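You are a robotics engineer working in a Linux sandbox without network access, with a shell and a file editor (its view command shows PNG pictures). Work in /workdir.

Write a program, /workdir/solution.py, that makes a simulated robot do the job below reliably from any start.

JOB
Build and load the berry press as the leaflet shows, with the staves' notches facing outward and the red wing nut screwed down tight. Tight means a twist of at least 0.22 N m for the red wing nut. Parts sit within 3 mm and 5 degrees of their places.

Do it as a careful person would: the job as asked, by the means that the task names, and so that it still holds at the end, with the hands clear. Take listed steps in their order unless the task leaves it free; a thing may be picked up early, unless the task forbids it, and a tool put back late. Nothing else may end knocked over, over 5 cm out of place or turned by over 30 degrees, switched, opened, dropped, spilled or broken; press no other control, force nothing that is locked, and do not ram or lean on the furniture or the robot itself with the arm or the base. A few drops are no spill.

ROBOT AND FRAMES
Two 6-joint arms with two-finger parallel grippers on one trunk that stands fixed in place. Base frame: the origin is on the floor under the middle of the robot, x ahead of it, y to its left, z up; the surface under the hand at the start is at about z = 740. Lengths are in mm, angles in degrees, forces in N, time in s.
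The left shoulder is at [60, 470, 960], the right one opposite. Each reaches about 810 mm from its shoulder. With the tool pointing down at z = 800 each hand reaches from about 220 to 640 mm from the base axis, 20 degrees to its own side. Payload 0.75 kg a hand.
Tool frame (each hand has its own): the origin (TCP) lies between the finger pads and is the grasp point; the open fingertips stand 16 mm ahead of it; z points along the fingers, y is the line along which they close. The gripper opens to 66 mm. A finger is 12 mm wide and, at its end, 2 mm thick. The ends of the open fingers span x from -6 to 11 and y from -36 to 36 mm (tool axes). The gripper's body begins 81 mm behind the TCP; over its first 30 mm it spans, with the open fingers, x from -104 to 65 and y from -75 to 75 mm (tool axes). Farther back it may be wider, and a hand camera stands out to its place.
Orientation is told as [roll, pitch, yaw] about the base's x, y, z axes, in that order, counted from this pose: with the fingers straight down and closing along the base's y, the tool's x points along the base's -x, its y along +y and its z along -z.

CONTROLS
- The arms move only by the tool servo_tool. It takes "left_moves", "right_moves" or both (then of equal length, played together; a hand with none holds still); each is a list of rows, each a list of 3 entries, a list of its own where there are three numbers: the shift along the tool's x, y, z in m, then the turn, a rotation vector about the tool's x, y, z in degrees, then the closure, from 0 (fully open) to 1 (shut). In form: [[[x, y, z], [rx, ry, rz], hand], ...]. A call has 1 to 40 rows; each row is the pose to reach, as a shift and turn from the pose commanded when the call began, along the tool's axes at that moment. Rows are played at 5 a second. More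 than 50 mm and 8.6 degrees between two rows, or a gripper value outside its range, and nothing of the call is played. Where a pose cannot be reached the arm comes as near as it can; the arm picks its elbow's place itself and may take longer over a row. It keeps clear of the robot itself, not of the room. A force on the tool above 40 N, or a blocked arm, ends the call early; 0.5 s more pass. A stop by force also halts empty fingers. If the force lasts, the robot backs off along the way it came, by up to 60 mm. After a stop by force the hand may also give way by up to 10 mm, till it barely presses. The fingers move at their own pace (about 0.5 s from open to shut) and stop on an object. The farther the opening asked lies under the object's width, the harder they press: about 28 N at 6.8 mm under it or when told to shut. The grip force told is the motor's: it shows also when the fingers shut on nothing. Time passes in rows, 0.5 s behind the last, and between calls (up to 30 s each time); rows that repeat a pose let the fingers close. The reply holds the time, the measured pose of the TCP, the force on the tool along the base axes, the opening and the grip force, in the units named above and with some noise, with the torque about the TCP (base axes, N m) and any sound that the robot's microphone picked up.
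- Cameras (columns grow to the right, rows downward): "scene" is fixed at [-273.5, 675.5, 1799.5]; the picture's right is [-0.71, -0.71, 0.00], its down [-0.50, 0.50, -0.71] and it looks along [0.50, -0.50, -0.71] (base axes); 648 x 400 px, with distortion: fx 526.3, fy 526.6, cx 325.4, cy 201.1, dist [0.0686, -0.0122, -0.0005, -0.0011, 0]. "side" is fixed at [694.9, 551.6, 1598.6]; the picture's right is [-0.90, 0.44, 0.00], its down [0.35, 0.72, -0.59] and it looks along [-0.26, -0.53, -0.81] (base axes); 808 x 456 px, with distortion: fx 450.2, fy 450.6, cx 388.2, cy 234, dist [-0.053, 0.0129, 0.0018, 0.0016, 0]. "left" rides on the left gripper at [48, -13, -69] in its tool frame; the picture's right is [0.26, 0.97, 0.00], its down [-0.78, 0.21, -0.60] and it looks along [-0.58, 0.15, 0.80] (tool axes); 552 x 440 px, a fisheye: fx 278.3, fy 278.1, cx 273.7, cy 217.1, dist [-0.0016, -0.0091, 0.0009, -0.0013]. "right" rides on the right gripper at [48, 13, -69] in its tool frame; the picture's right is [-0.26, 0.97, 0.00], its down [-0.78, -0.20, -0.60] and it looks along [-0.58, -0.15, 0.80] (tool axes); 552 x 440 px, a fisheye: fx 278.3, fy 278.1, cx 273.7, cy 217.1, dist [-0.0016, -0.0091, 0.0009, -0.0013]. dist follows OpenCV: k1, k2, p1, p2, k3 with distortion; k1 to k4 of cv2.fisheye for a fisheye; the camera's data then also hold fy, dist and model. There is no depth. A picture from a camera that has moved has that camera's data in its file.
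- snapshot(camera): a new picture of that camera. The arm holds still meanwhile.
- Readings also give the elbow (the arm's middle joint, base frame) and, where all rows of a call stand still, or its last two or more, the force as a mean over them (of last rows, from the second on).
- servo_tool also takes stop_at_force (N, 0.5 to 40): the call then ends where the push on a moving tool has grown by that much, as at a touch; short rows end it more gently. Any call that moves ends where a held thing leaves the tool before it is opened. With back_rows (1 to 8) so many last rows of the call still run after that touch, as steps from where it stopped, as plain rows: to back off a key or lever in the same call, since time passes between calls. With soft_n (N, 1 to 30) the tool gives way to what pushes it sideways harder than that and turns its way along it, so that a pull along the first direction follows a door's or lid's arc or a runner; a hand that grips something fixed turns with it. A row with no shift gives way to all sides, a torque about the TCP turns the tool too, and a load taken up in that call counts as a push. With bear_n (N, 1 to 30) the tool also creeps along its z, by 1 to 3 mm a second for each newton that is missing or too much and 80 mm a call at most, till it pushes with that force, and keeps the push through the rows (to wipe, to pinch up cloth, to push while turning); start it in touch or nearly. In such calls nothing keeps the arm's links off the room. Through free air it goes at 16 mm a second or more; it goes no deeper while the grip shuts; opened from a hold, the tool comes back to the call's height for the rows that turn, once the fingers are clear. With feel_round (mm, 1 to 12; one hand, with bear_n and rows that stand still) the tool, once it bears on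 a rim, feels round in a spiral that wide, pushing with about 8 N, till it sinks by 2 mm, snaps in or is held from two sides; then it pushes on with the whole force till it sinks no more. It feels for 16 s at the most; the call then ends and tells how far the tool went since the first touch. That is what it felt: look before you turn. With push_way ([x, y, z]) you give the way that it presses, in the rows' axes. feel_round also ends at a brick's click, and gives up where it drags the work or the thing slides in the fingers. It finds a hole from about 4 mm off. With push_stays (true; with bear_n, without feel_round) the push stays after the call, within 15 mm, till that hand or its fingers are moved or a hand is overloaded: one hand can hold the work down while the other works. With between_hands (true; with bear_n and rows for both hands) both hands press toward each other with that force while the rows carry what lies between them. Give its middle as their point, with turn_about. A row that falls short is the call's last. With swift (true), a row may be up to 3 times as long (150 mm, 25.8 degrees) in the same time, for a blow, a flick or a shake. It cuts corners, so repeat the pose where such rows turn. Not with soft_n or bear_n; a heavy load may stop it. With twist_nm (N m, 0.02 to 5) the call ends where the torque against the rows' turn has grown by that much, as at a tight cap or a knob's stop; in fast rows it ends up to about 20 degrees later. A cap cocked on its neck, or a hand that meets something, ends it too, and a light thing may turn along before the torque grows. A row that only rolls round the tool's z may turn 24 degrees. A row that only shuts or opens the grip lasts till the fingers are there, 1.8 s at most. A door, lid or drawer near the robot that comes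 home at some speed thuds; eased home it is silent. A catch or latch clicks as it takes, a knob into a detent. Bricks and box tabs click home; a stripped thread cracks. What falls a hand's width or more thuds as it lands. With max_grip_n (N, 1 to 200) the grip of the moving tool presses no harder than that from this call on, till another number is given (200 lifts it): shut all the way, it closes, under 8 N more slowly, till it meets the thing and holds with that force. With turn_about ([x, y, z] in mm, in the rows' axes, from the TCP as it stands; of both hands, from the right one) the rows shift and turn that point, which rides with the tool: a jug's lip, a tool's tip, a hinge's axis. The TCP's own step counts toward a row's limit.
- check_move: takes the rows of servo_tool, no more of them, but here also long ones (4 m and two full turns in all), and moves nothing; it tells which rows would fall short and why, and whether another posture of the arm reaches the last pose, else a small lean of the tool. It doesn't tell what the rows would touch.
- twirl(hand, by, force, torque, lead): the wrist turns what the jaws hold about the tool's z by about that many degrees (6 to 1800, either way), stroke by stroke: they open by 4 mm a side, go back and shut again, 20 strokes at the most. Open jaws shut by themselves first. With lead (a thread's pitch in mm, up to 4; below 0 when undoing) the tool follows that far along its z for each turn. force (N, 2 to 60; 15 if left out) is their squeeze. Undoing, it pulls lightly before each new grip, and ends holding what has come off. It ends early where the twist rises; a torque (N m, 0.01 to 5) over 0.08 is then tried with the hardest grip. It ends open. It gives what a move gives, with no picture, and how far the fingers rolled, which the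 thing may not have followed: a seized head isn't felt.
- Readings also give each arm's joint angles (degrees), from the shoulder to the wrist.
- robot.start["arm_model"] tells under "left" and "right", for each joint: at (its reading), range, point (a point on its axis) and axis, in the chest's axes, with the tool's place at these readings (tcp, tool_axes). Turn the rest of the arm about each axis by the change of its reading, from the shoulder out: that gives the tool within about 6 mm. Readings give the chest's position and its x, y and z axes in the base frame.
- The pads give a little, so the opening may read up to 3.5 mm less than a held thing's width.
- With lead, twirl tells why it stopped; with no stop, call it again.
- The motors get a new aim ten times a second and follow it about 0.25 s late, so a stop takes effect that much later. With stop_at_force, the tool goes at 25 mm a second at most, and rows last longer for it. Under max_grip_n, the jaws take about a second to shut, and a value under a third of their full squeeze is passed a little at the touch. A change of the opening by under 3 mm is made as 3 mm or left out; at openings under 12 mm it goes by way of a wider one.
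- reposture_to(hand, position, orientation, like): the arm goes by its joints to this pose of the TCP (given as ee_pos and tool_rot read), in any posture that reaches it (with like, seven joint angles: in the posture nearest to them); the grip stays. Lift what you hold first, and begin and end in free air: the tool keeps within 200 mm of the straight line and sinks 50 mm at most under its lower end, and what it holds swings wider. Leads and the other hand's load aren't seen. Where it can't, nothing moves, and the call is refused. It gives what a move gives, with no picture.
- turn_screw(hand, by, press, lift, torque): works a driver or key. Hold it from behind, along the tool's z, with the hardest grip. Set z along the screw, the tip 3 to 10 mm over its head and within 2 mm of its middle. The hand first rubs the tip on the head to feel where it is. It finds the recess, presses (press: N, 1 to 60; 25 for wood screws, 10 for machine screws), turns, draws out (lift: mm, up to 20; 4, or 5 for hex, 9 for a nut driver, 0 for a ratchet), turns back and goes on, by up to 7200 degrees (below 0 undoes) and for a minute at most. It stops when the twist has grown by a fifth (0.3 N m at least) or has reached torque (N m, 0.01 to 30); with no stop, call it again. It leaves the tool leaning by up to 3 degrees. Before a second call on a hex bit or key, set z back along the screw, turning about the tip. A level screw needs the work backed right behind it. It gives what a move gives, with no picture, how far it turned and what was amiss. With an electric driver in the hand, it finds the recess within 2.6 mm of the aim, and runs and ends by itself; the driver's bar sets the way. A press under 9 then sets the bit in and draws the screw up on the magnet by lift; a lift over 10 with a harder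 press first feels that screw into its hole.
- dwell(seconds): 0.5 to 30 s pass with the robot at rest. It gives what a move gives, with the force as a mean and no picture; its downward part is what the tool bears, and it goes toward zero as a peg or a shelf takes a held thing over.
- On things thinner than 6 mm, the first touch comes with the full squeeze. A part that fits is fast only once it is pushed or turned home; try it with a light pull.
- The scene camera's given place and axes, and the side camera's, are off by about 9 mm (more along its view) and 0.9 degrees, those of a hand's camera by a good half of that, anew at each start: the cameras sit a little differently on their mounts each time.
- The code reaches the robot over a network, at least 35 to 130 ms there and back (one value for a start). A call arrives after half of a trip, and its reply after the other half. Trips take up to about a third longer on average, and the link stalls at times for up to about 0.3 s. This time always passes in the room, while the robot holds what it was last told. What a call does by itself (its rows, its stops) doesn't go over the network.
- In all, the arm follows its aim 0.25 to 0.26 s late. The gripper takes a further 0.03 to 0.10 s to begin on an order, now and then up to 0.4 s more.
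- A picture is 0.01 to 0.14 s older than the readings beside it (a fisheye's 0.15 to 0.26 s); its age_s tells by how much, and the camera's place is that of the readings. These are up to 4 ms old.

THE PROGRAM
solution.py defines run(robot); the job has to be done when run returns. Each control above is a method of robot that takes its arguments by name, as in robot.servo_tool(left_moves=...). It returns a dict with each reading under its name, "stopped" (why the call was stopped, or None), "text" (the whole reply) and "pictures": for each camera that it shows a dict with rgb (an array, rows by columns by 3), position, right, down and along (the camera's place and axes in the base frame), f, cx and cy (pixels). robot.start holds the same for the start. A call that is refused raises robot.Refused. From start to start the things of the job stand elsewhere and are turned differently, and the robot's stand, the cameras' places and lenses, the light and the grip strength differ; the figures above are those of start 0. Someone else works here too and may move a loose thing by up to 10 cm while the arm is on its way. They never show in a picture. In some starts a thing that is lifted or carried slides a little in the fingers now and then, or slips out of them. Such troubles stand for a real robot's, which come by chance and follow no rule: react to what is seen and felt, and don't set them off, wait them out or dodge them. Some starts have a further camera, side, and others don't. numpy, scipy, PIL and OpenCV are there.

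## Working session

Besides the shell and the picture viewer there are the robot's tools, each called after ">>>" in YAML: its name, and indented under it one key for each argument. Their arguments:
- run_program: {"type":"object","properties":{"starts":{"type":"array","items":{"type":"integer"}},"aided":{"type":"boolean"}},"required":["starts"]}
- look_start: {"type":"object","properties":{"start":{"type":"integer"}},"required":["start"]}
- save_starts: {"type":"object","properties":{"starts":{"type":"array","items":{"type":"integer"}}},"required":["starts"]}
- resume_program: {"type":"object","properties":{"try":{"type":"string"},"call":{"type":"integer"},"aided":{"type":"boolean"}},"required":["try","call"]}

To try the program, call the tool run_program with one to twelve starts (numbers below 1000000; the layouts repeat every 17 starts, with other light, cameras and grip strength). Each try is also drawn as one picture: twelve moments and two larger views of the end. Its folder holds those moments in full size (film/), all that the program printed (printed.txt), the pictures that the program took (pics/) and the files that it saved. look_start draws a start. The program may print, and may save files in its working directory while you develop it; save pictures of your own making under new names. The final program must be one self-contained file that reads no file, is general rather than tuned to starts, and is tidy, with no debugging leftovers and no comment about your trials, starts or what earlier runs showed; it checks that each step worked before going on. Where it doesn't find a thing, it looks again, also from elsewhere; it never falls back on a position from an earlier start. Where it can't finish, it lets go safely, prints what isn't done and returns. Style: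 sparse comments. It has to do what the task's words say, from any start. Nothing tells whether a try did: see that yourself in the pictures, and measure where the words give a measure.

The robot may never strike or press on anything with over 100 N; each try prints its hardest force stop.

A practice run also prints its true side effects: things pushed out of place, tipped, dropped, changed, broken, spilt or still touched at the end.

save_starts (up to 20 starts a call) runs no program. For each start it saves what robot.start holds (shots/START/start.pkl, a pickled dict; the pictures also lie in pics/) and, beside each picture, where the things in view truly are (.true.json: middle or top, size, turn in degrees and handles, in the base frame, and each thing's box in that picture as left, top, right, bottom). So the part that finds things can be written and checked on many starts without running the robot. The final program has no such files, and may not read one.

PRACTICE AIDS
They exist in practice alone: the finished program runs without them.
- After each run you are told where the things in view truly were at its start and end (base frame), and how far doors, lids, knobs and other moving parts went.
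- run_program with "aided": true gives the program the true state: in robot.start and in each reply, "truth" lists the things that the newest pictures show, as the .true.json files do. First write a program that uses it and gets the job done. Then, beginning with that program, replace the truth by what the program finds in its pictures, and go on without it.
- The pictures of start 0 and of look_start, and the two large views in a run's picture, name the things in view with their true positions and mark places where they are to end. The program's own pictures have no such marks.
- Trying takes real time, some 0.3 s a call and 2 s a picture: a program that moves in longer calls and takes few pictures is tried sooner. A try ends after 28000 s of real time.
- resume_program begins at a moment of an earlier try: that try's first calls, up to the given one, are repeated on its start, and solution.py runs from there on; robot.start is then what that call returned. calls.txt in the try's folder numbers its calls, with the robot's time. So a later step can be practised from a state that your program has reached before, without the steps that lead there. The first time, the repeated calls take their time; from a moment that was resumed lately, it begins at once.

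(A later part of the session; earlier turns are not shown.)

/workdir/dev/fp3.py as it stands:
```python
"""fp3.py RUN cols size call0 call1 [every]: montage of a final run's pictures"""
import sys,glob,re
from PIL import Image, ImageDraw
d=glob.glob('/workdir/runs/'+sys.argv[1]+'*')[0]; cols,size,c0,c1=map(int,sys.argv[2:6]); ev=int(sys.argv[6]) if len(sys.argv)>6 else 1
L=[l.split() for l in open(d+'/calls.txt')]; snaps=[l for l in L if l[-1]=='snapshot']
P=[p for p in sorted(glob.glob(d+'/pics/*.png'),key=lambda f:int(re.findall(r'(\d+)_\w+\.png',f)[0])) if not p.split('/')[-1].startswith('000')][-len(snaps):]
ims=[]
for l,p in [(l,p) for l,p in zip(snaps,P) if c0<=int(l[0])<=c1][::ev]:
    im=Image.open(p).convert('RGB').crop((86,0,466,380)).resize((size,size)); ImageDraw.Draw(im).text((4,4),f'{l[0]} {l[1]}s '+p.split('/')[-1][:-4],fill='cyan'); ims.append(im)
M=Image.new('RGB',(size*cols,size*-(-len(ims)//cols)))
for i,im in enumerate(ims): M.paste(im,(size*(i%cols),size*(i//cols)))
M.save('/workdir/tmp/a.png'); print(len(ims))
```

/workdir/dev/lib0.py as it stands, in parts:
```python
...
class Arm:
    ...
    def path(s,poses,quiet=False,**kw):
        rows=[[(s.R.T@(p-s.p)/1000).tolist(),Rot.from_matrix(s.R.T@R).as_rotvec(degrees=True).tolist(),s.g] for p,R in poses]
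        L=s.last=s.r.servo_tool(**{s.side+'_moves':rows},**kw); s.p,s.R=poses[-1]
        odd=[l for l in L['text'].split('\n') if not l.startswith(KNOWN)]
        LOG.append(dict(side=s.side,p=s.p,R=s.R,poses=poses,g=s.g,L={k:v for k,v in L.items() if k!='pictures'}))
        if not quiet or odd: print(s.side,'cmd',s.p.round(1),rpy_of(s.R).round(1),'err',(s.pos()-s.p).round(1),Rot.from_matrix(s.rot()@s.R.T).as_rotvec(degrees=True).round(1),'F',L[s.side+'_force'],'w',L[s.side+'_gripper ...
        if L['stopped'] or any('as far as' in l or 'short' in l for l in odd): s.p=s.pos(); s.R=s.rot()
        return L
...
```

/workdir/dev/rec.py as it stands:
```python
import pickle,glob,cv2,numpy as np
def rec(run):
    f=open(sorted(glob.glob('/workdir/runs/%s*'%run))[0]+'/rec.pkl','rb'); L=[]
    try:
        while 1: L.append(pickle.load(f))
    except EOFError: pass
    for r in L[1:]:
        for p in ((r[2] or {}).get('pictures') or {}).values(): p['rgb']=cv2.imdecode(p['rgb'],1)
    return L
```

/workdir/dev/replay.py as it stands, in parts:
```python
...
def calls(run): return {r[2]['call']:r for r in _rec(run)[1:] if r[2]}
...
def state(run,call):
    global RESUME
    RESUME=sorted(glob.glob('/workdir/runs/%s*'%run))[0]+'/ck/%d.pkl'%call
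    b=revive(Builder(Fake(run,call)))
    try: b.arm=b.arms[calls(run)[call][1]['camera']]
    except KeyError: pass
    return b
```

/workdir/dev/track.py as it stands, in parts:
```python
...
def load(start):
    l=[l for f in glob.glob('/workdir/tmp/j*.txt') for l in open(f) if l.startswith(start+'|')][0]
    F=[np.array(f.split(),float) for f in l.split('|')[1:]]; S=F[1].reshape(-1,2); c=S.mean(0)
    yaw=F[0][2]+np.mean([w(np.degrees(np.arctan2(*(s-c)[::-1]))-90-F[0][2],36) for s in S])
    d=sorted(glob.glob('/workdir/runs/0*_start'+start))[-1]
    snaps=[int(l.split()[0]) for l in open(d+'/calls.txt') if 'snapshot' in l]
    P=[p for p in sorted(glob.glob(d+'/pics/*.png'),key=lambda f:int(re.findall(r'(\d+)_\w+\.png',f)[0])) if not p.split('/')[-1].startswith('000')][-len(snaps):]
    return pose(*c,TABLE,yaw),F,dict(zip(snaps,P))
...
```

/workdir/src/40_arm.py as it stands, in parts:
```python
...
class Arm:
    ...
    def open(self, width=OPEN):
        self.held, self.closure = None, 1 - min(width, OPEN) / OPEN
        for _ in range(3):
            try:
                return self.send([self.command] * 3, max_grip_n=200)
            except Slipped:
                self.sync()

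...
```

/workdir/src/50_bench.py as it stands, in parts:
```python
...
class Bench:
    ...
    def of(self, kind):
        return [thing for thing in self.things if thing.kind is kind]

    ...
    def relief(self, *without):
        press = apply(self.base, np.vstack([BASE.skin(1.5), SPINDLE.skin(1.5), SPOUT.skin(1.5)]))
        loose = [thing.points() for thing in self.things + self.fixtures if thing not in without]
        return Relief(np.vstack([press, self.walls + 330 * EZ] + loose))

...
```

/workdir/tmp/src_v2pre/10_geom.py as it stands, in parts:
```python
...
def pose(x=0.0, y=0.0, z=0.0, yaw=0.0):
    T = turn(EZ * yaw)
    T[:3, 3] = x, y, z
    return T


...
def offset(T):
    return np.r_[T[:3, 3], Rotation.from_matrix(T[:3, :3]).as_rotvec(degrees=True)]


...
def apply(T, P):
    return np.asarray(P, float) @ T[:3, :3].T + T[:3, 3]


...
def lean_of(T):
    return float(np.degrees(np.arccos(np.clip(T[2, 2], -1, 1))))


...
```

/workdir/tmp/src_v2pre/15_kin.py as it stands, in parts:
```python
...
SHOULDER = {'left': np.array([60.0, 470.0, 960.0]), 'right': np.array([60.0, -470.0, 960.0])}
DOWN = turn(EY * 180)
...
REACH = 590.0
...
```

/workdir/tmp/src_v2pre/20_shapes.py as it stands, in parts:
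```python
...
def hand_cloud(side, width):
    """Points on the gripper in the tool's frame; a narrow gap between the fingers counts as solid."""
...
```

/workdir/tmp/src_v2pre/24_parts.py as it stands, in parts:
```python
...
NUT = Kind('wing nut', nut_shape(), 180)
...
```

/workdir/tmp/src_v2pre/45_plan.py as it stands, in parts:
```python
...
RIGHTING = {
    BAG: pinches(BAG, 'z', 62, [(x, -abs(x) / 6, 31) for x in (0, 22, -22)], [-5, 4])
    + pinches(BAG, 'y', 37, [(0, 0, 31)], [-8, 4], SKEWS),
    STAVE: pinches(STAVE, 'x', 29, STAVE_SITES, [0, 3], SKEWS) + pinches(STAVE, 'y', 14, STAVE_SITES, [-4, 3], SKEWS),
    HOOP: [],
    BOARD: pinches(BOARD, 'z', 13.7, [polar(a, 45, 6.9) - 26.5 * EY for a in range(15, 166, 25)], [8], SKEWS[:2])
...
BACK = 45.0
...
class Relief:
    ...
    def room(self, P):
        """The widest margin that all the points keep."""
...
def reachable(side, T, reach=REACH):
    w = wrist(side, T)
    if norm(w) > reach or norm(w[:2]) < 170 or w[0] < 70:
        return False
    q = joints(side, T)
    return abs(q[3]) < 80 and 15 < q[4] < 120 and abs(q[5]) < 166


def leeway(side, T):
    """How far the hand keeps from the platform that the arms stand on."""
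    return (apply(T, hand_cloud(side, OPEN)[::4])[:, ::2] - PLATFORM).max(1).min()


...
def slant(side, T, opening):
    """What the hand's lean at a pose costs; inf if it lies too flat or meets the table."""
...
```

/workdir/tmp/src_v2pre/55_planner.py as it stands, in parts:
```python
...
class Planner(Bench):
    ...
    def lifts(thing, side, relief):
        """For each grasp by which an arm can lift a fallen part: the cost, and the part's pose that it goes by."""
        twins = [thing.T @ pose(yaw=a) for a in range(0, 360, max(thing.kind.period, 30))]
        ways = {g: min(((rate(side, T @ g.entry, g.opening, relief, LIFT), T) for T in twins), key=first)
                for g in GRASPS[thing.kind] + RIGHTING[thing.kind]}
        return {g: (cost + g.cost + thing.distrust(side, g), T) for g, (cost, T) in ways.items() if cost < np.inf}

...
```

```bash
cd /workdir; python3 - <<'E'
import sys; sys.path.insert(0,'dev')
from replay import *
C=calls('041_start235')
for c in range(899,912):
    r=C[c]; o=r[2]
    if r[0]!='snapshot': print(c,r[0],len(r[1].get('right_moves',[])),o['right_ee_pos'],o['right_tool_rot'],o['right_force'],o['right_gripper_width'],[l for l in o['text'].split('\n') if 'sound' in l or 'heard' in l])
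E
python3 dev/fp3.py 041_start235 4 300 895 946 2
```

```text
899 servo_tool 3 [571.6, -408.3, 762.9] [4.2, -1.0, 9.6] [-7.7, -0.6, 3.7] 33.5 []
900 servo_tool 6 [574.4, -407.1, 782.5] [4.2, -1.1, 9.7] [2.1, -0.1, -6.7] 34.7 []
901 servo_tool 26 [242.2, -15.4, 783.7] [2.4, 4.2, -5.9] [-0.5, -1.1, 5.6] 11.2 []
903 servo_tool 3 [244.3, -10.6, 781.8] [3.0, 4.1, -5.8] [-7.7, -14.3, 18.8] 11.2 []
904 servo_tool 4 [244.5, -10.7, 781.6] [3.4, 3.9, -5.9] [-0.3, 3.0, 23.1] 11.2 []
905 servo_tool 3 [244.5, -10.8, 781.6] [3.4, 3.9, -6.0] [-2.9, 0.4, 23.4] 11.2 []
906 servo_tool 3 [244.4, -12.6, 781.7] [2.7, 3.5, -6.6] [1.3, 6.7, 4.9] 11.2 []
907 servo_tool 2 [244.9, -14.4, 781.6] [2.2, 3.3, -6.4] [-1.2, 1.4, 3.8] 11.2 []
908 servo_tool 8 [245.1, -13.9, 781.2] [2.5, 3.0, -6.4] [-1.6, -2.3, 0.1] 11.2 []
909 reposture_to 0 [245.1, -13.9, 781.3] [2.5, 3.0, -6.4] [-1.7, -3.5, -1.6] 11.2 []
910 servo_tool 8 [244.2, -13.3, 806.9] [2.2, 3.4, -6.2] [0.7, 1.5, -7.9] 11.2 []
911 servo_tool 6 [242.5, -14.9, 845.1] [2.0, 3.7, -5.8] [0.7, 2.4, -9.0] 11.2 []
8
```

View /workdir/tmp/a.png

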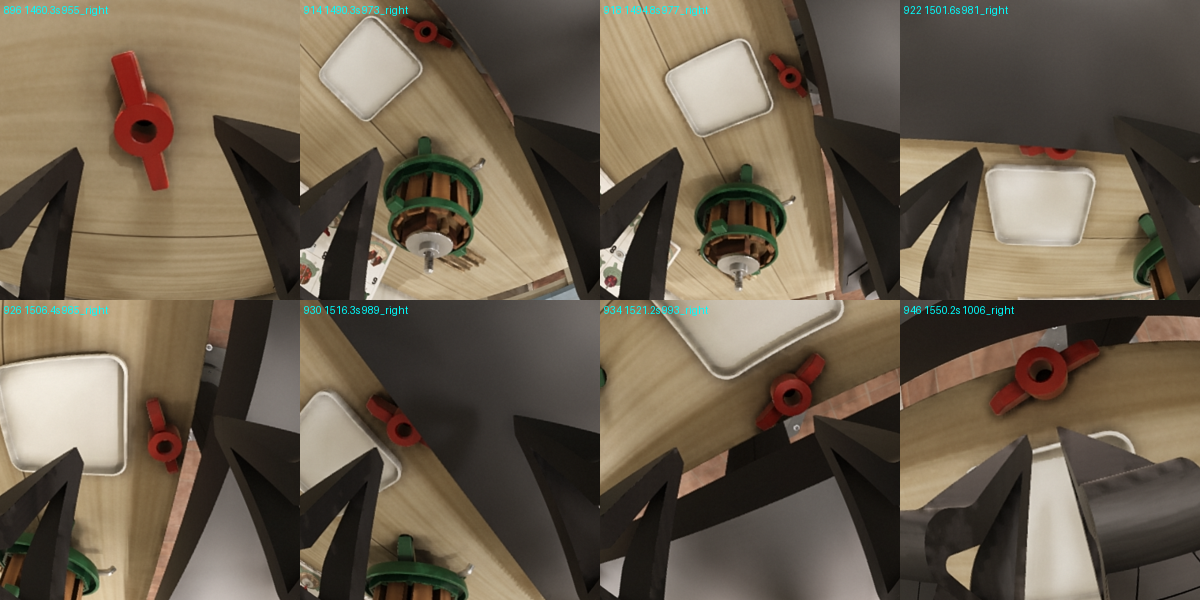

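```bash
cd /workdir; cat src/55_planner.py; grep -n "front" runs/041_start235/log.txt | head -3
```

```text
# ---------------------------------------------------------------- choosing moves

LIFT = 20.0


def clearance(seat):
    """How far a part has to rise to be free."""
    return seat.depth + 5 if seat else LIFT


def handiness(shoulder, origin, p):
    """What it costs to use a place of the table for something that comes from the origin."""
    return norm(p - origin) + 3 * abs(norm((p - shoulder)[:2]) - 430)


def least(prices, count):
    return sorted((key for key in prices if prices[key] < np.inf), key=prices.get)[:count]


def choose(options):
    """The cheapest of some pairs of cost and move, if any of them can be made."""
    cost, move = min(options, key=first, default=(np.inf, None))
    return move if cost < np.inf else None


def meetings(kind, side, hold, grasp):
    """Poses of a part between the arms at which the hand that holds it and the one that takes it lean alike."""
    up, across = -unit(hold.T[:3, 2] + grasp.T[:3, 2]), unit(hold.T[:3, 2] - grasp.T[:3, 2])
    frame = np.eye(4)
    frame[:3, :3] = across, np.cross(up, across), up
    for x, y, z, aslant in product((330, 410, 490), (-70, 0, 70), (860, 930, 1000), (-25, 0, 25)):
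        yield pose(x, y, z, aslant - 90 * np.sign(SHOULDER[side][1])) @ frame @ pose(*-kind.middle)


def unhindered(mover, waiter):
    """Whether one hand, drawn back from its pose, can rise past the other; each is a side, a pose and an opening."""
    (side, T, _), (other, still, width) = mover, waiter
    return Relief(apply(still, hand_cloud(other, width))).room(apply(T @ pose(z=-BACK), hand_cloud(side, OPEN))) >= 12


def cheapest(ways, count):
    """The best few of some ways to hold a part, for each arm."""
    ranked = sorted(ways, key=lambda key: ways[key][0] + key[1].cost)
    return [key for side in SHOULDER for key in [key for key in ranked if key[0] == side][:count]]


class Planner(Bench):
    @staticmethod
    def holds(kind, T, relief, rise, how=station):
        """Cost and pose for each arm and grasp that can hold a part there."""
        found = {(side, grasp): how(side, kind, T, grasp, relief, rise) for side in SHOULDER for grasp in GRASPS[kind]}
        return {key: value for key, value in found.items() if value[0] < np.inf}

    def takes(self, thing):
        """The ways to take a part from where it is."""
        relief = self.relief(thing)
        found = self.holds(thing.kind, thing.T, relief, clearance(thing.seat))
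        if thing.kind is BLOCK and not thing.seat and min([cost for cost, _ in found.values()], default=np.inf) > 4:
            askew = self.holds(BLOCK, thing.T, relief, LIFT, skewed)
            found = {key: value for key, value in askew.items() if key[1].width < 30} | found
        return found

    def spots(self, kind, relief, order, tight=False, rest=None):
        """Free poses on the table, in the order of a cost of their places."""
        nearest = max(self.front + (10 if tight else kind.radius - 10), 245)
        places = [np.array([x, y, TABLE]) for x in np.arange(nearest, 640, 20) for y in range(-560, 561, 20)]
        period, rest = (kind.period, np.eye(4)) if rest is None else (360, rest)
        cloud = np.vstack([kind.shape.skin(4), apply(rest, kind.shape.skin(4))]) * [1, 1, 0]
        for p in sorted(places, key=order)[:500]:
            for yaw in range(0, period, 45):
                if relief.room(apply(pose(*p, yaw), cloud)) >= (7.5 if tight else 12):
                    yield pose(*p, yaw) @ rest

    def halts(self, thing, seat, relief):
        """Where a part may be put down to be taken up anew: the pose, the seat if it is one, and what that costs."""
        for other in SEATS[thing.kind]:
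            if other is not seat and all(t.seat is not other for t in self.things):
                yield self.base @ other.at, other, 7 if other.play else 3
        for tight in (False, True):
            for T in self.spots(thing.kind, relief, lambda p: max(norm((p - s)[:2]) for s in SHOULDER.values()), tight):
                yield T, None, (20 if thing.kind is STAVE else 3) + 10 * tight

    @staticmethod
    def lifts(thing, side, relief):
        """For each grasp by which an arm can lift a fallen part: the cost, and the part's pose that it goes by."""
        twins = [thing.T @ pose(yaw=a) for a in range(0, 360, max(thing.kind.period, 30))]
        ways = {g: min(((rate(side, T @ g.entry, g.opening, relief, LIFT), T) for T in twins), key=first)
                for g in GRASPS[thing.kind] + RIGHTING[thing.kind]}
        return {g: (cost + g.cost + thing.distrust(side, g), T) for g, (cost, T) in ways.items() if cost < np.inf}

    def righting(self, thing):
        """A move that gets a fallen part onto its foot, or else lays it down where this can be done."""
        kind, relief, table, options = thing.kind, self.relief(thing), pose(z=TABLE), []
        feet = [(kind.resting(way), 0) for way in (0 * EX, 180 * EX)[:1 + kind.reversible]]
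        feet += [(kind.resting(way), 1 + norm(way) / 30) for way in TIPPING.get(kind, [])]
        lying = [(kind.resting(way), None) for way in LYING.get(kind, [])]
        for side in SHOULDER:
            lifts, order = self.lifts(thing, side, relief), partial(handiness, SHOULDER[side], thing.T[:3, 3])
            finishes = {g: g.cost + min(slant(side, table @ rest @ g.T, g.opening) + extra for rest, extra in feet)
                        for g in RIGHTING[kind] if lifts}
            for rest, extra in feet + lying:
                bare, enough = table @ rest, len(options) + 100
                usable = least({g: cost + slant(side, bare @ g.T, g.opening) for g, (cost, _) in lifts.items()}, 10)
                onward = least({g: cost + slant(side, bare @ g.entry, g.opening)
                                for g, cost in finishes.items() if extra is None}, 12)
                if not usable or (extra is None and not onward):
                    continue
                for goal in islice(self.spots(kind, relief, order, rest=rest), 400):
                    ends = {g: lifts[g][0] + rate(side, goal @ g.T, g.opening, relief, LIFT) for g in usable}
                    then = extra
                    if onward and min(ends.values()) < np.inf:
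                        then = 4 + min(finishes[g] + rate(side, goal @ g.entry, g.opening, relief, LIFT)
                                       for g in onward)
                    options += [(ends[g] + then, Move(thing, self.arms[side], g, lifts[g][1], goal))
                                for g in least(ends, 10)]
                    if sum(cost < np.inf for cost, _ in options) > enough:
                        break
        log('RIGHT', kind.name, 'cost %.1f' % min([np.inf] + [o[0] for o in options]), len(options))  #D
        return choose(options)

    def passing(self, thing):
        """A move in which one hand lifts a fallen part and holds it out for the other to take by its top."""
        kind, relief, options = thing.kind, self.relief(thing), []
        for side, other in permutations(SHOULDER):
            lifts = self.lifts(thing, side, relief)
            for hold in least({g: cost for g, (cost, _) in lifts.items()}, 6):
                hand = cKDTree(apply(hold.T, hand_cloud(side, hold.opening)))
                (taking, start), fits = lifts[hold], {}
                for g in GRASPS[kind]:
                    room = hand.query(apply(g.entry, hand_cloud(other, g.opening)[::2]), distance_upper_bound=30)[0]
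                    if room.min() > 10:
                        fits[g] = g.cost + 60 / min(room.min(), 30) + thing.distrust(other, g)
                for grasp in least(fits, 5):
                    for T in meetings(kind, side, hold, grasp):
                        hands = (side, T @ hold.T, hold.opening), (other, T @ grasp.T, grasp.opening)
                        cost = taking + fits[grasp] + T[2, 3] / 70 + sum(rate(*h, relief, 40) for h in hands)
                        move = Move(thing, self.arms[side], hold, start, start, None, (T, grasp))
                        options += [(cost, T, hands, move)] * int(cost < np.inf)
        for cost, T, hands, move in sorted(options, key=first)[:60]:
            if relief.room(apply(T, kind.shape.skin(4))) >= 12 and unhindered(*hands) and unhindered(*hands[::-1]):
                log('PASS', 'cost %.1f' % cost, len(options), T[:3, 3], [round(lean_of(h[1] @ DOWN)) for h in hands])  #D
                return move
        return None

    def dragging(self, thing):
        """The arm, the tool's pose on a part's back and the shift that get it the most room."""
        relief, P, middle = self.relief(thing), thing.points(), apply(thing.T, thing.kind.middle)
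        tracks = [[polar(way, length) for length in (0, 15, 30, 45)] for way in range(0, 360, 30)]
        crowds = [sum(relief.crowd(P[::9] + shift) for shift in track) for track in tracks]
        sites = [middle] + [middle + polar(a, 0.6 * thing.kind.radius) for a in range(0, 360, 45)]
        tops = [P[np.argmax(P[:, 2] - np.linalg.norm((P - site)[:, :2], axis=1))] for site in sites]
        options = []
        for side, top, yaw, tilt in product(SHOULDER, tops, range(0, 360, 45), (0, 25, -25)):
            touch = pose(*top, yaw) @ turn(EY * tilt) @ DOWN @ pose(-4, 0, -16)
            for i in np.argsort(crowds)[:3]:
                cost = max(rate(side, shifted(touch, shift + 6 * EZ), 0, relief, 20) for shift in tracks[i])
                cost += 20 * crowds[i] + norm(top - middle) / 5
                options.append((cost, (self.arms[side], touch, tracks[i][-1])))
        log('DRAG FREE', thing.kind.name, min(o[0] for o in options))  #D
        return choose(options)

    def plan(self, things, seat):
        """The next move toward filling a seat with one of some things: to the seat itself, or to a halt."""
        kind, picks, options = seat.kind, {thing: self.takes(thing) for thing in things}, []
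        if kind is STAVE:
            awkward = [t for t in things
                       if picks[t] and min(cost + key[1].cost * 9 for key, (cost, _) in picks[t].items()) > 9]
            things = [t for t in things if t.seat] or awkward or things
        relief = self.relief(*things[:len(things) == 1], *[t for t in things if t.seat is seat])
        if kind is HOOP:
            relief = self.relief(*things, *self.of(STAVE))
        how = partial(station, period=15) if kind is NUT else station
        ends = self.holds(kind, self.base @ seat.at, relief, clearance(seat), how)
        if kind in (PLATE, NUT):
            ends = {key: (cost + (lean_of(key[1].T @ DOWN) / 20) ** 2, T) for key, (cost, T) in ends.items()}

        def pair(thing, places, then, there):
            for key in picks[thing].keys() & places.keys():
                (side, grasp), (taking, start), (placing, goal) = key, picks[thing][key], places[key]
                cost = taking + placing + grasp.cost + then + thing.distrust(side, grasp)
                options.append((cost, Move(thing, self.arms[side], grasp, start, goal, there)))

        for thing in things:
            pair(thing, ends, 0, seat)
        if ends and min(map(first, options), default=99) > (8 if seat.narrow else 11):
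            thing = min(things, key=lambda t: min([cost for cost, _ in picks[t].values()], default=np.inf))
            early, late = cheapest(picks[thing], 12), cheapest(ends, 12)
            relief, enough = self.relief(thing), len(options) + 100
            for T, there, extra in self.halts(thing, seat, relief) if early else ():
                rise = clearance(there)
                onward = extra + min(station(side, kind, T, grasp, relief, rise)[0] + ends[side, grasp][0] + grasp.cost
                                     for side, grasp in late)
                if onward < np.inf:
                    places = {(side, grasp): station(side, kind, T, grasp, relief, rise)
                              for side, grasp in (picks[thing] if there else early)}
                    pair(thing, {key: place for key, place in places.items() if place[0] < np.inf}, onward, there)
                if len(options) > enough:
                    break
        log('plan', kind.name, SEATS[kind].index(seat), 'cost %.1f' % min(map(first, options), default=np.inf), len(ends), [len(p) for p in picks.values()])  #D
        return choose(options)

    @staticmethod
    def awkwardness(p):
        """About how many extra moves the job takes with the base at this point."""
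        left, right = (norm((p - SHOULDER[side])[:2]) for side in ('left', 'right'))
        ring = np.array([p + polar(a, 62) for a in range(0, 360, 18)])
        far = [np.linalg.norm((ring - SHOULDER[side])[:, :2], axis=1) > 564 for side in ('left', 'right')]
        if min(left, right) > 530 or (far[0] & far[1]).any():
            return 100 + min(left, right) / 100
        return far[0].sum() * 0.6 + np.clip((right - 570) / 16, 0, 7)

    def better_place(self):
        """A pull on the base that pays, if any: the arm, the shift, and the parts that lie in the way."""
        here = self.base[:3, 3]
        movable = [t for t in self.things if t.kind not in (STAVE, BAG)]
        fixed = np.vstack([t.points()[::5] for t in self.things + self.fixtures if t not in movable] + [self.walls])
        trees = [cKDTree(P[:, :2]) for P in [fixed] + [t.points()[::5] for t in movable]]
        feet = np.vstack([BASE.skin(4), SPOUT.skin(4)]) @ self.base[:3, :3].T
        feet = feet[np.linalg.norm(feet[:, :2], axis=1) > 100][::4, :2]

        def room(p):
            return np.array([min(tree.query(feet + p[:2])[0].min(), tree.query(p[:2])[0] - 98) for tree in trees])
        needed, best = np.minimum(room(here) - 1, 12), (self.awkwardness(here), None, None, [])
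        for side, aslant, length in product(SHOULDER, span(24, 6), range(20, 200, 10)):
            shift = polar(heading(SHOULDER[side] - here) + aslant, length)
            goal = here + shift
            cost = max(self.awkwardness(goal + polar(a, 7)) for a in (-45, 45)) + 1 + length / 120 + (aslant / 14) ** 2
            if cost >= best[0] or goal[0] < min(self.front + 100, here[0]) or room(goal)[0] < 18:
                continue
            blocked = (room(goal) < 18) | (np.array([room(p) for p in np.linspace(here, goal, 10)]) < needed).any(0)
            cost += 2.5 * blocked.sum()
            if not blocked[0] and cost < best[0] and self.rim_grasp(side, shift) is not None:
                best = cost, side, shift, [t for t, b in zip(movable, blocked[1:]) if b]
        return best[1:]

    def clearing(self, thing, shift):
        """A move that takes a part out of the way of the base."""
        kind, relief = thing.kind, self.relief(thing)
        picks = self.takes(thing)
        ways = least({key: cost + key[1].cost for key, (cost, _) in picks.items()}, 10)
        track = np.linspace(self.base[:3, 3], self.base[:3, 3] + shift, 10)
        home = SHOULDER[nearer(thing.T[:3, 3])]

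        def order(p):
            close = np.linalg.norm(track - p, axis=1).min() < 145 + kind.radius
            return norm(p - thing.T[:3, 3]) + 3 * max(0, abs(norm((p - home)[:2]) - 430) - 110) + 1e4 * close
        for T in self.spots(kind, relief, order):
            for side, grasp in ways:
                cost, goal = station(side, kind, T, grasp, relief, LIFT)
                if cost < 3.5:
                    return Move(thing, self.arms[side], grasp, picks[side, grasp][1], goal)
        return None

    def rim_grasp(self, side, shift):
        """A tool pose on the base's rim from which an arm can draw it that way."""
        poses = [pose(*self.base[:3, 3], heading(shift)) @ Grasp((94.2, 0, 59.5), yaw, 0, 5).T for yaw in (90, 270)]
        return next((T for T in poses if reachable(side, T) and reachable(side, shifted(T, 1.3 * shift))), None)
11:[42 59] front 209.00
```

```bash
cd /workdir; python3 - <<'E'
import sys; sys.path.insert(0,'dev')
from replay import *
C=calls('041_start235')
for c in range(935,955):
    r=C[c]; o=r[2]
    if r[0]!='snapshot': print(c,r[0],len(r[1].get('right_moves',[])),o['right_ee_pos'],o['right_tool_rot'],o['right_force'],o['right_gripper_width'],[l for l in o['text'].split('\n') if 'sound' in l or 'heard' in l])
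ims=[]
for c in (902,936,946):
    p=C[c][2]['pictures']['right']['rgb']
    ims.append(p if p.ndim==3 else cv2.imdecode(p,1))
from PIL import Image
Image.fromarray(np.hstack(ims)).resize((1242,330)).save('tmp/a.png')
E
```

```text
935 servo_tool 23 [247.8, -123.2, 824.0] [2.9, 27.4, -5.3] [-1.4, -2.0, 2.6] 65.8 []
937 servo_tool 3 [246.9, -123.9, 823.6] [2.8, 27.6, -5.4] [2.1, 1.6, 2.5] 0.0 []
938 servo_tool 5 [230.0, -124.3, 799.1] [2.4, 27.6, -6.1] [0.9, 0.1, 3.1] 0.0 []
939 servo_tool 3 [228.1, -125.5, 797.3] [2.1, 27.8, -6.2] [0.7, 0.5, 3.4] 0.0 []
940 servo_tool 19 [198.1, -142.7, 784.9] [3.0, 26.9, -6.7] [5.9, 4.9, 6.6] 0.0 []
941 reposture_to 0 [197.9, -143.3, 784.9] [2.9, 26.9, -6.6] [-0.4, -1.9, -0.6] 0.0 []
942 reposture_to 0 [198.0, -143.2, 785.0] [3.0, 26.8, -6.6] [-0.7, -0.8, -1.6] 0.0 []
943 servo_tool 3 [198.9, -142.2, 786.2] [3.3, 26.8, -6.4] [0.6, 1.5, -1.5] 14.2 []
944 servo_tool 8 [199.9, -139.9, 820.0] [4.0, 26.6, -6.0] [0.5, 1.3, -6.5] 14.0 []
945 servo_tool 5 [256.3, -132.4, 823.4] [2.6, 27.9, -5.6] [-5.4, -5.9, 2.8] 14.0 []
947 servo_tool 3 [257.5, -131.8, 822.8] [2.5, 27.8, -5.5] [-5.7, -5.8, 1.9] 0.0 []
948 servo_tool 6 [229.7, -130.0, 792.2] [2.1, 27.6, -6.0] [1.3, 0.6, 4.4] 0.0 []
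949 servo_tool 2 [229.3, -131.4, 792.2] [1.5, 27.7, -6.4] [-3.2, -3.0, -1.6] 0.0 []
950 servo_tool 20 [198.9, -148.1, 784.5] [3.6, 26.6, -6.9] [4.2, 2.9, 9.2] 0.0 []
951 servo_tool 2 [198.8, -148.3, 784.9] [3.6, 26.6, -6.9] [-1.4, -1.3, -2.4] 0.0 []
952 servo_tool 3 [199.2, -148.1, 784.9] [3.7, 26.5, -6.8] [1.7, 2.1, -3.6] 14.0 ['heard: thud, thud']
953 servo_tool 6 [218.5, -146.7, 828.8] [4.7, 26.3, -5.8] [0.6, 1.0, -6.3] 14.0 []
954 servo_tool 3 [219.3, -146.7, 830.2] [4.8, 26.4, -6.0] [1.9, 2.0, -5.4] 66.0 []
```

View /workdir/tmp/a.png

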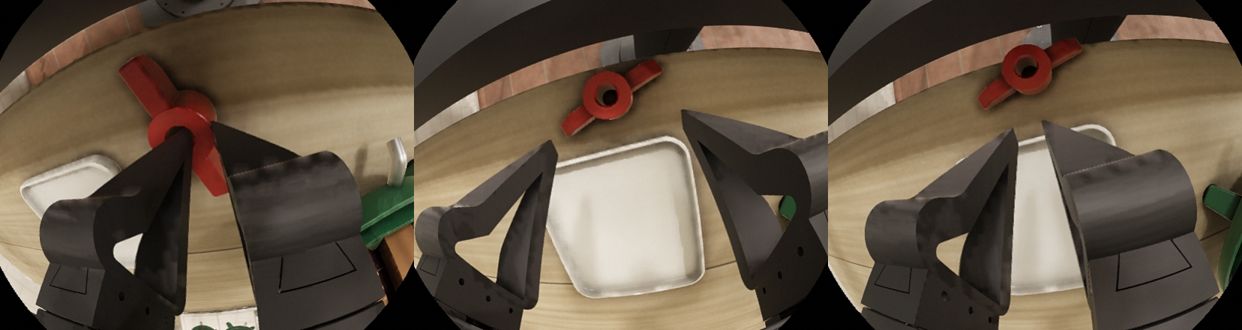

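```bash
cd /workdir; cat src/45_plan.py; grep -n "NUT" src/24_parts.py src/2*.py src/3*.py | cut -c1-200 | sort -u
```

```text
# ---------------------------------------------------------------- planning

class Grasp:
    """The tool's pose on a part, with the fingertip pads at a point of it. The open fingers come in at `entry`."""

    def __init__(self, point, yaw, tilt, width, slack=12.0, cost=0.0,
                 pad=(4, 0, 8), aside=(0, 0, 0), roll=0, skew=0 * EX):
        self.pads = pose(*pad) @ DOWN @ turn(EY * -tilt)
        self.T = pose(*point, yaw) @ turn(EX * roll) @ inv(self.pads)
        self.entry = pose(*aside) @ self.T @ pose(*pad) @ turn(skew) @ inv(pose(*pad))
        self.width, self.opening, self.cost = width, min(width + slack, OPEN), cost

    def fouls(self, kind):
        """Whether the part would meet the hand anywhere but at the pads."""
        x, y, z = apply(inv(self.T), kind.shape.skin(4)).T
        return ((z < -55) | ((z < 18) & (abs(x - 2) < 13 - 0.3 * z) & (abs(y) > self.width / 2 + 2))).any()


def pinches(kind, across, width, sites, depths, skews=()):
    """Grasps from all round a closing axis, the tips that far past some sites; closing turns a part out of a skew."""
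    yaw, roll = {'x': (90, 0), 'y': (0, 0), 'z': (0, 90)}[across]
    grasps = []
    for site, depth, flip, tilt in product(sites, depths, (0, 180), range(0, 360, 15)):
        cost = norm(site - kind.middle) / 30 + (max(depths) - depth) / 6
        ways = [Grasp(site, yaw, tilt, width, 9 + min(norm(skew) / 2, 9), cost + norm(skew) / 8,
                      pad=(4, 0, 16 - depth), roll=roll + flip, skew=skew) for skew in (0 * EX, *skews)]
        grasps += ways * (not ways[0].fouls(kind))
    return grasps


TILTS = (0, 12, -12, 24, -24, 35, -35, 40, -40, 45, -45)
GRASPS = {
    STAVE: [Grasp((0, -2.7, 87.5), yaw, tilt, 8.6, 5.5, aside=(0, -1, 0)) for yaw in (0, 180) for tilt in TILTS]
    + [Grasp((0, y, z), yaw, tilt, 29, 7, 1.0) for y, z in ((-2, 88), (0, 83)) for yaw in (90, 270) for tilt in TILTS],
    BAG: [Grasp((x, -0.5 - x * x / 400, z), yaw, tilt, 36.5 - x * x / 200, 8, (x / 14) ** 2 + (z - 44) / 10)
          for x in (0, 19, -19, 24, -24) for z in (44, 50) for yaw in (0, 180) for tilt in TILTS],
    HOOP: [Grasp(polar(a, r, 11.5), a + yaw, tilt, width, 8, cost) for yaw in (90, 270) for tilt in TILTS[:5]
           for a, r, width, cost in [(0, 79.2, 24.5, 0)] + [(a, 70, 6, 1) for a in (36, 72, 108, 144)]]
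    + [Grasp((84, 0, 11), yaw, tilt, 21, 10, 6) for yaw in (0, 180) for tilt in TILTS],
    BOARD: [Grasp((0, 1.5, 31), yaw, tilt, 15, 9) for yaw in range(0, 360, 30) for tilt in TILTS],
    BLOCK: [Grasp((0, 0, 26), 0, tilt, 56) for tilt in TILTS]
    + [Grasp((0, y, 26), 90, tilt, 24, 9, abs(y) / 20) for y in (0, 14, -14) for tilt in TILTS],
    PLATE: [Grasp((0, 0, 16), 0, tilt, 31.6, 16) for tilt in TILTS],
    NUT: [Grasp((0, 0, 15), 0, tilt, 33.2, 16) for tilt in TILTS]
    + [Grasp((0, 0, 16), yaw, tilt, 33.2, 16, 1.0) for yaw in (30, -30) for tilt in TILTS[:7]],
}
SKEWS = (20 * EX, -20 * EX, 20 * EZ, -20 * EZ)
STAVE_SITES, BLOCK_SITES = [(0, 0, z) for z in (14, 32, 50, 68)], [(0, 0, 18), (0, 15, 18)]
RIGHTING = {
    BAG: pinches(BAG, 'z', 62, [(x, -abs(x) / 6, 31) for x in (0, 22, -22)], [-5, 4])
    + pinches(BAG, 'y', 37, [(0, 0, 31)], [-8, 4], SKEWS),
    STAVE: pinches(STAVE, 'x', 29, STAVE_SITES, [0, 3], SKEWS) + pinches(STAVE, 'y', 14, STAVE_SITES, [-4, 3], SKEWS),
    HOOP: [],
    BOARD: pinches(BOARD, 'z', 13.7, [polar(a, 45, 6.9) - 26.5 * EY for a in range(15, 166, 25)], [8], SKEWS[:2])
    + pinches(BOARD, 'y', 45.5, [(0, 3.8, 6.9)], [4]),
    BLOCK: pinches(BLOCK, 'x', 23, BLOCK_SITES, [-3, 3], SKEWS) + pinches(BLOCK, 'z', 35, BLOCK_SITES, [-3, 3], SKEWS)
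    + pinches(BLOCK, 'y', 56, BLOCK_SITES[:1], [-3, 3]),
    PLATE: pinches(PLATE, 'z', 5.5, [(0, 30, 2.7)], [6], (40 * EX, -40 * EX)),
    NUT: pinches(NUT, 'y', 33.2, [(0, 0, 12)], [8], SKEWS) + pinches(NUT, 'z', 24.8, [(0, 10, 12.4)], [8], SKEWS)
    + pinches(NUT, 'y', 10.6, [(30, 0, 16)], [6], SKEWS) + pinches(NUT, 'z', 19, [(27, 0, 15)], [3]),
}
TIPPING = {  # turns from which a part falls onto its foot
    BOARD: [a * EX for a in (30, 45, 55)],
    PLATE: [a * EX for a in (45, 55)],
    NUT: [a * EX for a in (36, -36, 42, -42)] + [a * EY for a in (40, -40, 60, -60, 76, -76)],
}
LYING = {  # turns at which it stays lying
    STAVE: [90 * EX, -90 * EX, 90 * EY, -90 * EY],
    BOARD: [90 * EX, 127 * EX],
    BLOCK: [90 * EX, -90 * EX, 90 * EY, -90 * EY],
    PLATE: [180 * EX],
    NUT: [90 * EX, -90 * EX, 180 * EX],
}
BACK = 45.0

# A part is taken at `start` and set down at `goal`; at `relay`, a pose and a grasp, the other hand takes it over.
Move = namedtuple('Move', 'thing arm grasp start goal seat relay', defaults=[None, None])


class Thing:
    def __init__(self, kind, T):
        self.kind, self.T, self.seat = kind, T, None
        self.amiss = self.jammed = self.shaken = False
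        self.failures, self.drags = Counter(), 0

    @property
    def tumbled(self):
        return not self.seat and lean_of(self.T) > 2

    def points(self):
        return apply(self.T, self.kind.shape.skin(1.5))

    def distrust(self, side, grasp):
        """What earlier failures of this grasp and of ones like it add to its cost."""
        return sum(2 * n / (1 + sum(gap(other.entry, grasp.entry)) / 25)
                   for (hand, other), n in self.failures.items() if hand == side)


class Relief:
    """The heights of all that stands on the table, widened by several margins."""

    CELL, CORNER, SIZE = 1.5, np.array([60.0, -900.0]), (600, 1200)
    MARGINS = (1.5, 3, 4.5, 7.5, 12, 18)

    def __init__(self, points):
        heights = np.full(self.SIZE, TABLE - 20, np.float32)
        np.maximum.at(heights, self.cells(points), points[:, 2])
        discs = [cv2.getStructuringElement(cv2.MORPH_ELLIPSE, (int(2 * m / self.CELL) + 1,) * 2) for m in self.MARGINS]
        self.levels = [cv2.dilate(heights, disc) + m / 2 for m, disc in zip(self.MARGINS, discs)]

    def cells(self, P):
        return tuple(np.clip((P[:, :2] - self.CORNER) / self.CELL, 0, np.subtract(self.SIZE, 1)).astype(int).T)

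    def drop(self, P):
        """How far the points can sink before they meet something."""
        return (P[:, 2] - np.maximum(self.levels[0][self.cells(P)], TABLE)).min()

    def crowd(self, P):
        """The share of the points that are in or near something."""
        return np.mean([P[:, 2] <= level[self.cells(P)] for level in self.levels])

    def room(self, P):
        """The widest margin that all the points keep."""
        cells, room = self.cells(P), 0.0
        for margin, level in zip(self.MARGINS, self.levels):
            if (P[:, 2] <= level[cells]).any():
                break
            room = margin
        return room


def forearm(side, q):
    """Points along the underside of the forearm."""
    T = pose(*SHOULDER[side], q[0]) @ turn(EY * q[1]) @ pose(*UPPER) @ turn(EY * q[2])
    return apply(T, [(20, y, z) for y in (-20, 0, 20) for z in range(100, 320, 20)]) - 15 * EZ


def reachable(side, T, reach=REACH):
    w = wrist(side, T)
    if norm(w) > reach or norm(w[:2]) < 170 or w[0] < 70:
        return False
    q = joints(side, T)
    return abs(q[3]) < 80 and 15 < q[4] < 120 and abs(q[5]) < 166


def leeway(side, T):
    """How far the hand keeps from the platform that the arms stand on."""
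    return (apply(T, hand_cloud(side, OPEN)[::4])[:, ::2] - PLATFORM).max(1).min()


def lean_to_reach(side, T, point):
    """The pose, tipped toward the shoulder about a point of the tool as far as the arm's length needs."""
    pivot, axis = pose(*apply(T, point)), unit(np.cross(wrist(side, T), EZ))
    for angle in np.arange(0, 40, 0.5):
        leaned = pivot @ turn(axis * angle) @ inv(pivot) @ T
        if norm(wrist(side, leaned)) <= REACH:
            break
    return leaned


def slant(side, T, opening):
    """What the hand's lean at a pose costs; inf if it lies too flat or meets the table."""
    lean = lean_of(T @ DOWN)
    if lean > 65:
        return np.inf
    heights = hand_cloud(side, opening) @ T[2, :3] + T[2, 3] - TABLE
    return (lean / 30) ** 2 if heights.min() > 2 and heights[:len(HANDS[side].skin(7))].min() > 12 else np.inf


def rate(side, T, opening, relief, rise):
    """What it costs to come to a pose from behind with open fingers and to rise from there; inf if it can't be."""
    leaning, stretch = slant(side, T, opening), norm(wrist(side, shifted(T, rise * EZ)))
    if leaning == np.inf or stretch > REACH:
        return np.inf
    if not reachable(side, T) or not reachable(side, T @ pose(z=-BACK), REACH + BACK):
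        return np.inf
    P, q = apply(T, hand_cloud(side, opening)), joints(side, T)
    room = relief.room(P)
    for back in (15, 30, BACK) if room and lean_of(T @ DOWN) > 1 else ():
        room = min(room, relief.room(P - back * T[:3, 2]))
    if not room:
        return np.inf
    overhead, free = relief.room(forearm(side, q)), min(leeway(side, T), leeway(side, T @ pose(z=-BACK)))
    if overhead < 7.5 or free < 0:
        return np.inf
    strain = max(0, stretch - 562) / 14 + (q[5] / 200) ** 2 + max(0, 30 - q[4]) / 10
    return 9 / room + leaning + strain + max(0, 20 - free) / 4 + (18 - overhead) / 2


def station(side, kind, T, grasp, relief, rise, period=None):
    """The best way to hold a part at a pose, among those that its symmetry allows: cost and the part's pose."""
    poses = [T @ pose(yaw=a) for a in range(0, 360, period or kind.period)]
    return min(((rate(side, P @ grasp.T, grasp.opening, relief, rise), P) for P in poses), key=first)


def skewed(side, kind, T, grasp, relief, rise):
    """The best way to take a loose block askew, so that the closing fingers turn it square."""
    poses = [(abs(a) / 8, T @ pose(yaw=a + b)) for a in (15, -15, 28, -28) for b in (0, 180)]
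    return min(((extra + rate(side, P @ grasp.T, OPEN, relief, rise), P) for extra, P in poses), key=first)


def route(side, start, goal, cloud, point, relief, lowest):
    """Joint angles from one tool pose up, over all that is in the way and down to another."""
    def raised(T, level):
        for _ in range(3):
            T = lean_to_reach(side, shifted(T, EZ * max(0, level - apply(T, cloud)[:, 2].min())), point)
        return T

    def column(T, level):
        low = apply(T, cloud)[:, 2].min()
        return [T] + [raised(T, z) for z in np.arange(level, low, -12)[::-1]]

    def free(T):
        return leeway(side, T) > 10 and relief.room(np.vstack([apply(T, cloud), forearm(side, joints(side, T))])) >= 12

    def drawn_in(T):
        w = wrist(side, T) * [1, 1, 0]
        return shifted(T, unit(w) * min(0, 340 - norm(w)))

    for stops in ([start, goal], [start, drawn_in(start), drawn_in(goal), goal]):
        Q = [joints(side, T) for T in stops]
        Q = np.vstack([np.linspace(a, b, int(np.abs((b - a) * [3, 3, 3, 1, 1, 0.5]).max() / 6) + 2)
                       for a, b in zip(Q, Q[1:])])
        line = [forward(side, q) for q in Q]
        levels = np.array([next((z for z in range(lowest, 1010, 22) if free(raised(T, z))), 1010) for T in line])
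        if levels.max() < 1010:
            break
        log('NO FREE ROUTE', len(stops))  #D
    levels = maximum_filter1d(levels, 7)
    levels = np.minimum(np.maximum.accumulate(levels), np.maximum.accumulate(levels[::-1])[::-1])
    over = [raised(T, z) for T, z in zip(line, levels)]
    return [joints(side, T) for T in column(start, levels[0]) + over + column(goal, levels[-1])[::-1]]
src/24_parts.py:98:NUT = Kind('wing nut', nut_shape(), 180)
```

```bash
cd /workdir; cat > dev/widths.py <<'E'
"""widths.py RUN..: largest change of the opening during each hold"""
import sys,glob,pickle,numpy as np
out=[]
for pre in sys.argv[1:]:
  for d in sorted(glob.glob('/workdir/runs/%s*/rec.pkl'%pre)):
    f=open(d,'rb'); pickle.load(f); hold={}
    while True:
        try: n,kw,o=pickle.load(f)
        except Exception: break
        if n!='servo_tool' or not o: continue
        for s in ('left','right'):
            if s+'_moves' not in kw: continue
            c=kw[s+'_moves'][-1][2]; w=o[s+'_gripper_width']
            if c==1.0:
                h=hold.setdefault(s,[w,0,o['call']])
                if w>2 and abs(w-h[0])>abs(h[1]): h[1]=w-h[0]; h[2]=o['call']
            elif s in hold: h=hold.pop(s); out.append((round(h[1],1),h[0],d.split('/')[-2],h[2]))
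a=np.abs([o[0] for o in out]); print(len(a),np.percentile(a,[50,90,99]))
for o in sorted(out,key=lambda o:-abs(o[0]))[:26]: print(o)
E
python3 dev/widths.py 036 037 040 041
```

```text
1466 [0.    0.3   1.435]
(-22.3, 33.5, '041_start235', 901)
(-2.6, 33.3, '037_start207', 739)
(-2.6, 33.4, '041_start231', 909)
(-2.4, 33.6, '037_start206', 803)
(-2.4, 33.4, '041_start231', 922)
(-2.3, 33.5, '041_start233', 911)
(-2.2, 33.4, '036_start95', 922)
(-2.2, 33.6, '040_start227', 953)
(-2.1, 33.3, '037_start204', 811)
(-2.0, 33.4, '036_start97', 796)
(-1.9, 33.6, '037_start210', 722)
(1.9, 24.8, '040_start222', 564)
(-1.6, 33.5, '037_start202', 743)
(-1.6, 33.5, '040_start214', 1043)
(-1.5, 33.5, '041_start233', 922)
(-1.4, 33.7, '037_start203', 719)
(-1.4, 33.7, '040_start222', 1085)
(-1.4, 33.7, '040_start222', 1097)
(1.4, 7.1, '040_start226', 327)
(-1.3, 33.6, '040_start227', 966)
(-1.2, 34.8, '037_start206', 129)
(-1.2, 33.6, '040_start217', 1231)
(-1.2, 33.6, '040_start219', 953)
(-1.2, 33.4, '040_start219', 965)
(-1.2, 35.5, '041_start235', 68)
(-1.1, 33.5, '036_start92', 689)
```

```bash
cd /workdir; grep -n "^PLATFORM\|PLATFORM =" src/*.py; python3 - <<'E'
import sys; sys.path.insert(0,'dev')
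from replay import *
b=state('041_start235',936); nut,=b.of(NUT); print(offset(nut.T), lean_of(nut.T))
rel=b.relief(nut)
for side in SHOULDER:
    L=b.lifts(nut,side,rel); print(side,len(L))
from collections import Counter
why=Counter()
for g in RIGHTING[NUT]:
    for a in (0,180):
        T=nut.T@pose(yaw=a)@g.entry
        s=slant('right',T,g.opening)
        if s==np.inf: why['slant']+=1; continue
        if not reachable('right',T) or not reachable('right', T @ pose(z=-BACK), REACH + BACK): why['reach']+=1; continue
        P=apply(T,hand_cloud('right',g.opening))
        print('lean %.0f'%lean_of(T@DOWN),'w',g.width,'room',rel.room(P),'leeway %.0f'%min(leeway('right',T),leeway('right',T@pose(z=-BACK))))
print(why)
print([ (f.kind.name,offset(f.T)) for f in b.fixtures])
E
```

```text
src/15_kin.py:9:PLATFORM = np.array([160.0, 838.0])  # its front face and its top
[ 214.8 -138.4  766.   100.4  147.5    6.3] 175.7360920037286
left 0
right 0
lean 44 w 33.2 room 4.5 leeway -37
lean 29 w 33.2 room 4.5 leeway -25
lean 29 w 33.2 room 3 leeway -21
lean 15 w 33.2 room 4.5 leeway -20
lean 17 w 33.2 room 3 leeway -11
lean 17 w 33.2 room 0.0 leeway -8
lean 15 w 33.2 room 3 leeway -16
lean 4 w 33.2 room 4.5 leeway -14
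lean 4 w 33.2 room 3 leeway -17
lean 4 w 33.2 room 0.0 leeway -11
lean 4 w 33.2 room 0.0 leeway -11
lean 4 w 33.2 room 3 leeway -10
lean 4 w 33.2 room 3 leeway -15
lean 17 w 33.2 room 3 leeway -8
lean 15 w 33.2 room 4.5 leeway -22
lean 17 w 33.2 room 0.0 leeway -8
lean 15 w 33.2 room 3 leeway -21
lean 29 w 33.2 room 4.5 leeway -30
lean 29 w 33.2 room 3 leeway -46
lean 4 w 33.2 room 3 leeway -17
lean 4 w 33.2 room 4.5 leeway -14
lean 4 w 33.2 room 0.0 leeway -11
lean 4 w 33.2 room 0.0 leeway -11
lean 4 w 33.2 room 3 leeway -15
lean 4 w 33.2 room 3 leeway -10
lean 15 w 33.2 room 4.5 leeway -22
lean 17 w 33.2 room 3 leeway -8
lean 17 w 33.2 room 0.0 leeway -8
lean 15 w 33.2 room 3 leeway -21
lean 29 w 33.2 room 4.5 leeway -30
lean 29 w 33.2 room 3 leeway -46
lean 44 w 33.2 room 4.5 leeway -37
lean 29 w 33.2 room 4.5 leeway -25
lean 29 w 33.2 room 3 leeway -21
lean 17 w 33.2 room 3 leeway -11
lean 15 w 33.2 room 4.5 leeway -20
lean 17 w 33.2 room 0.0 leeway -8
lean 15 w 33.2 room 3 leeway -16
lean 29 w 10.6 room 18 leeway -35
lean 15 w 10.6 room 18 leeway -31
lean 15 w 10.6 room 18 leeway -26
lean 4 w 10.6 room 18 leeway -27
lean 4 w 10.6 room 3 leeway -8
lean 4 w 10.6 room 18 leeway -22
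lean 4 w 10.6 room 0.0 leeway -7
lean 4 w 10.6 room 18 leeway -26
lean 4 w 10.6 room 1.5 leeway -3
lean 15 w 10.6 room 18 leeway -33
lean 15 w 10.6 room 18 leeway -31
lean 29 w 10.6 room 18 leeway -37
Counter({'slant': 1207, 'reach': 7})
[('rack', array([527.6, 355.1, 748. ,  -0. ,  -0. , -82.6])), ('tray', array([ 326. , -152.1,  744. ,   -0. ,   -0. ,   91.2]))]
```

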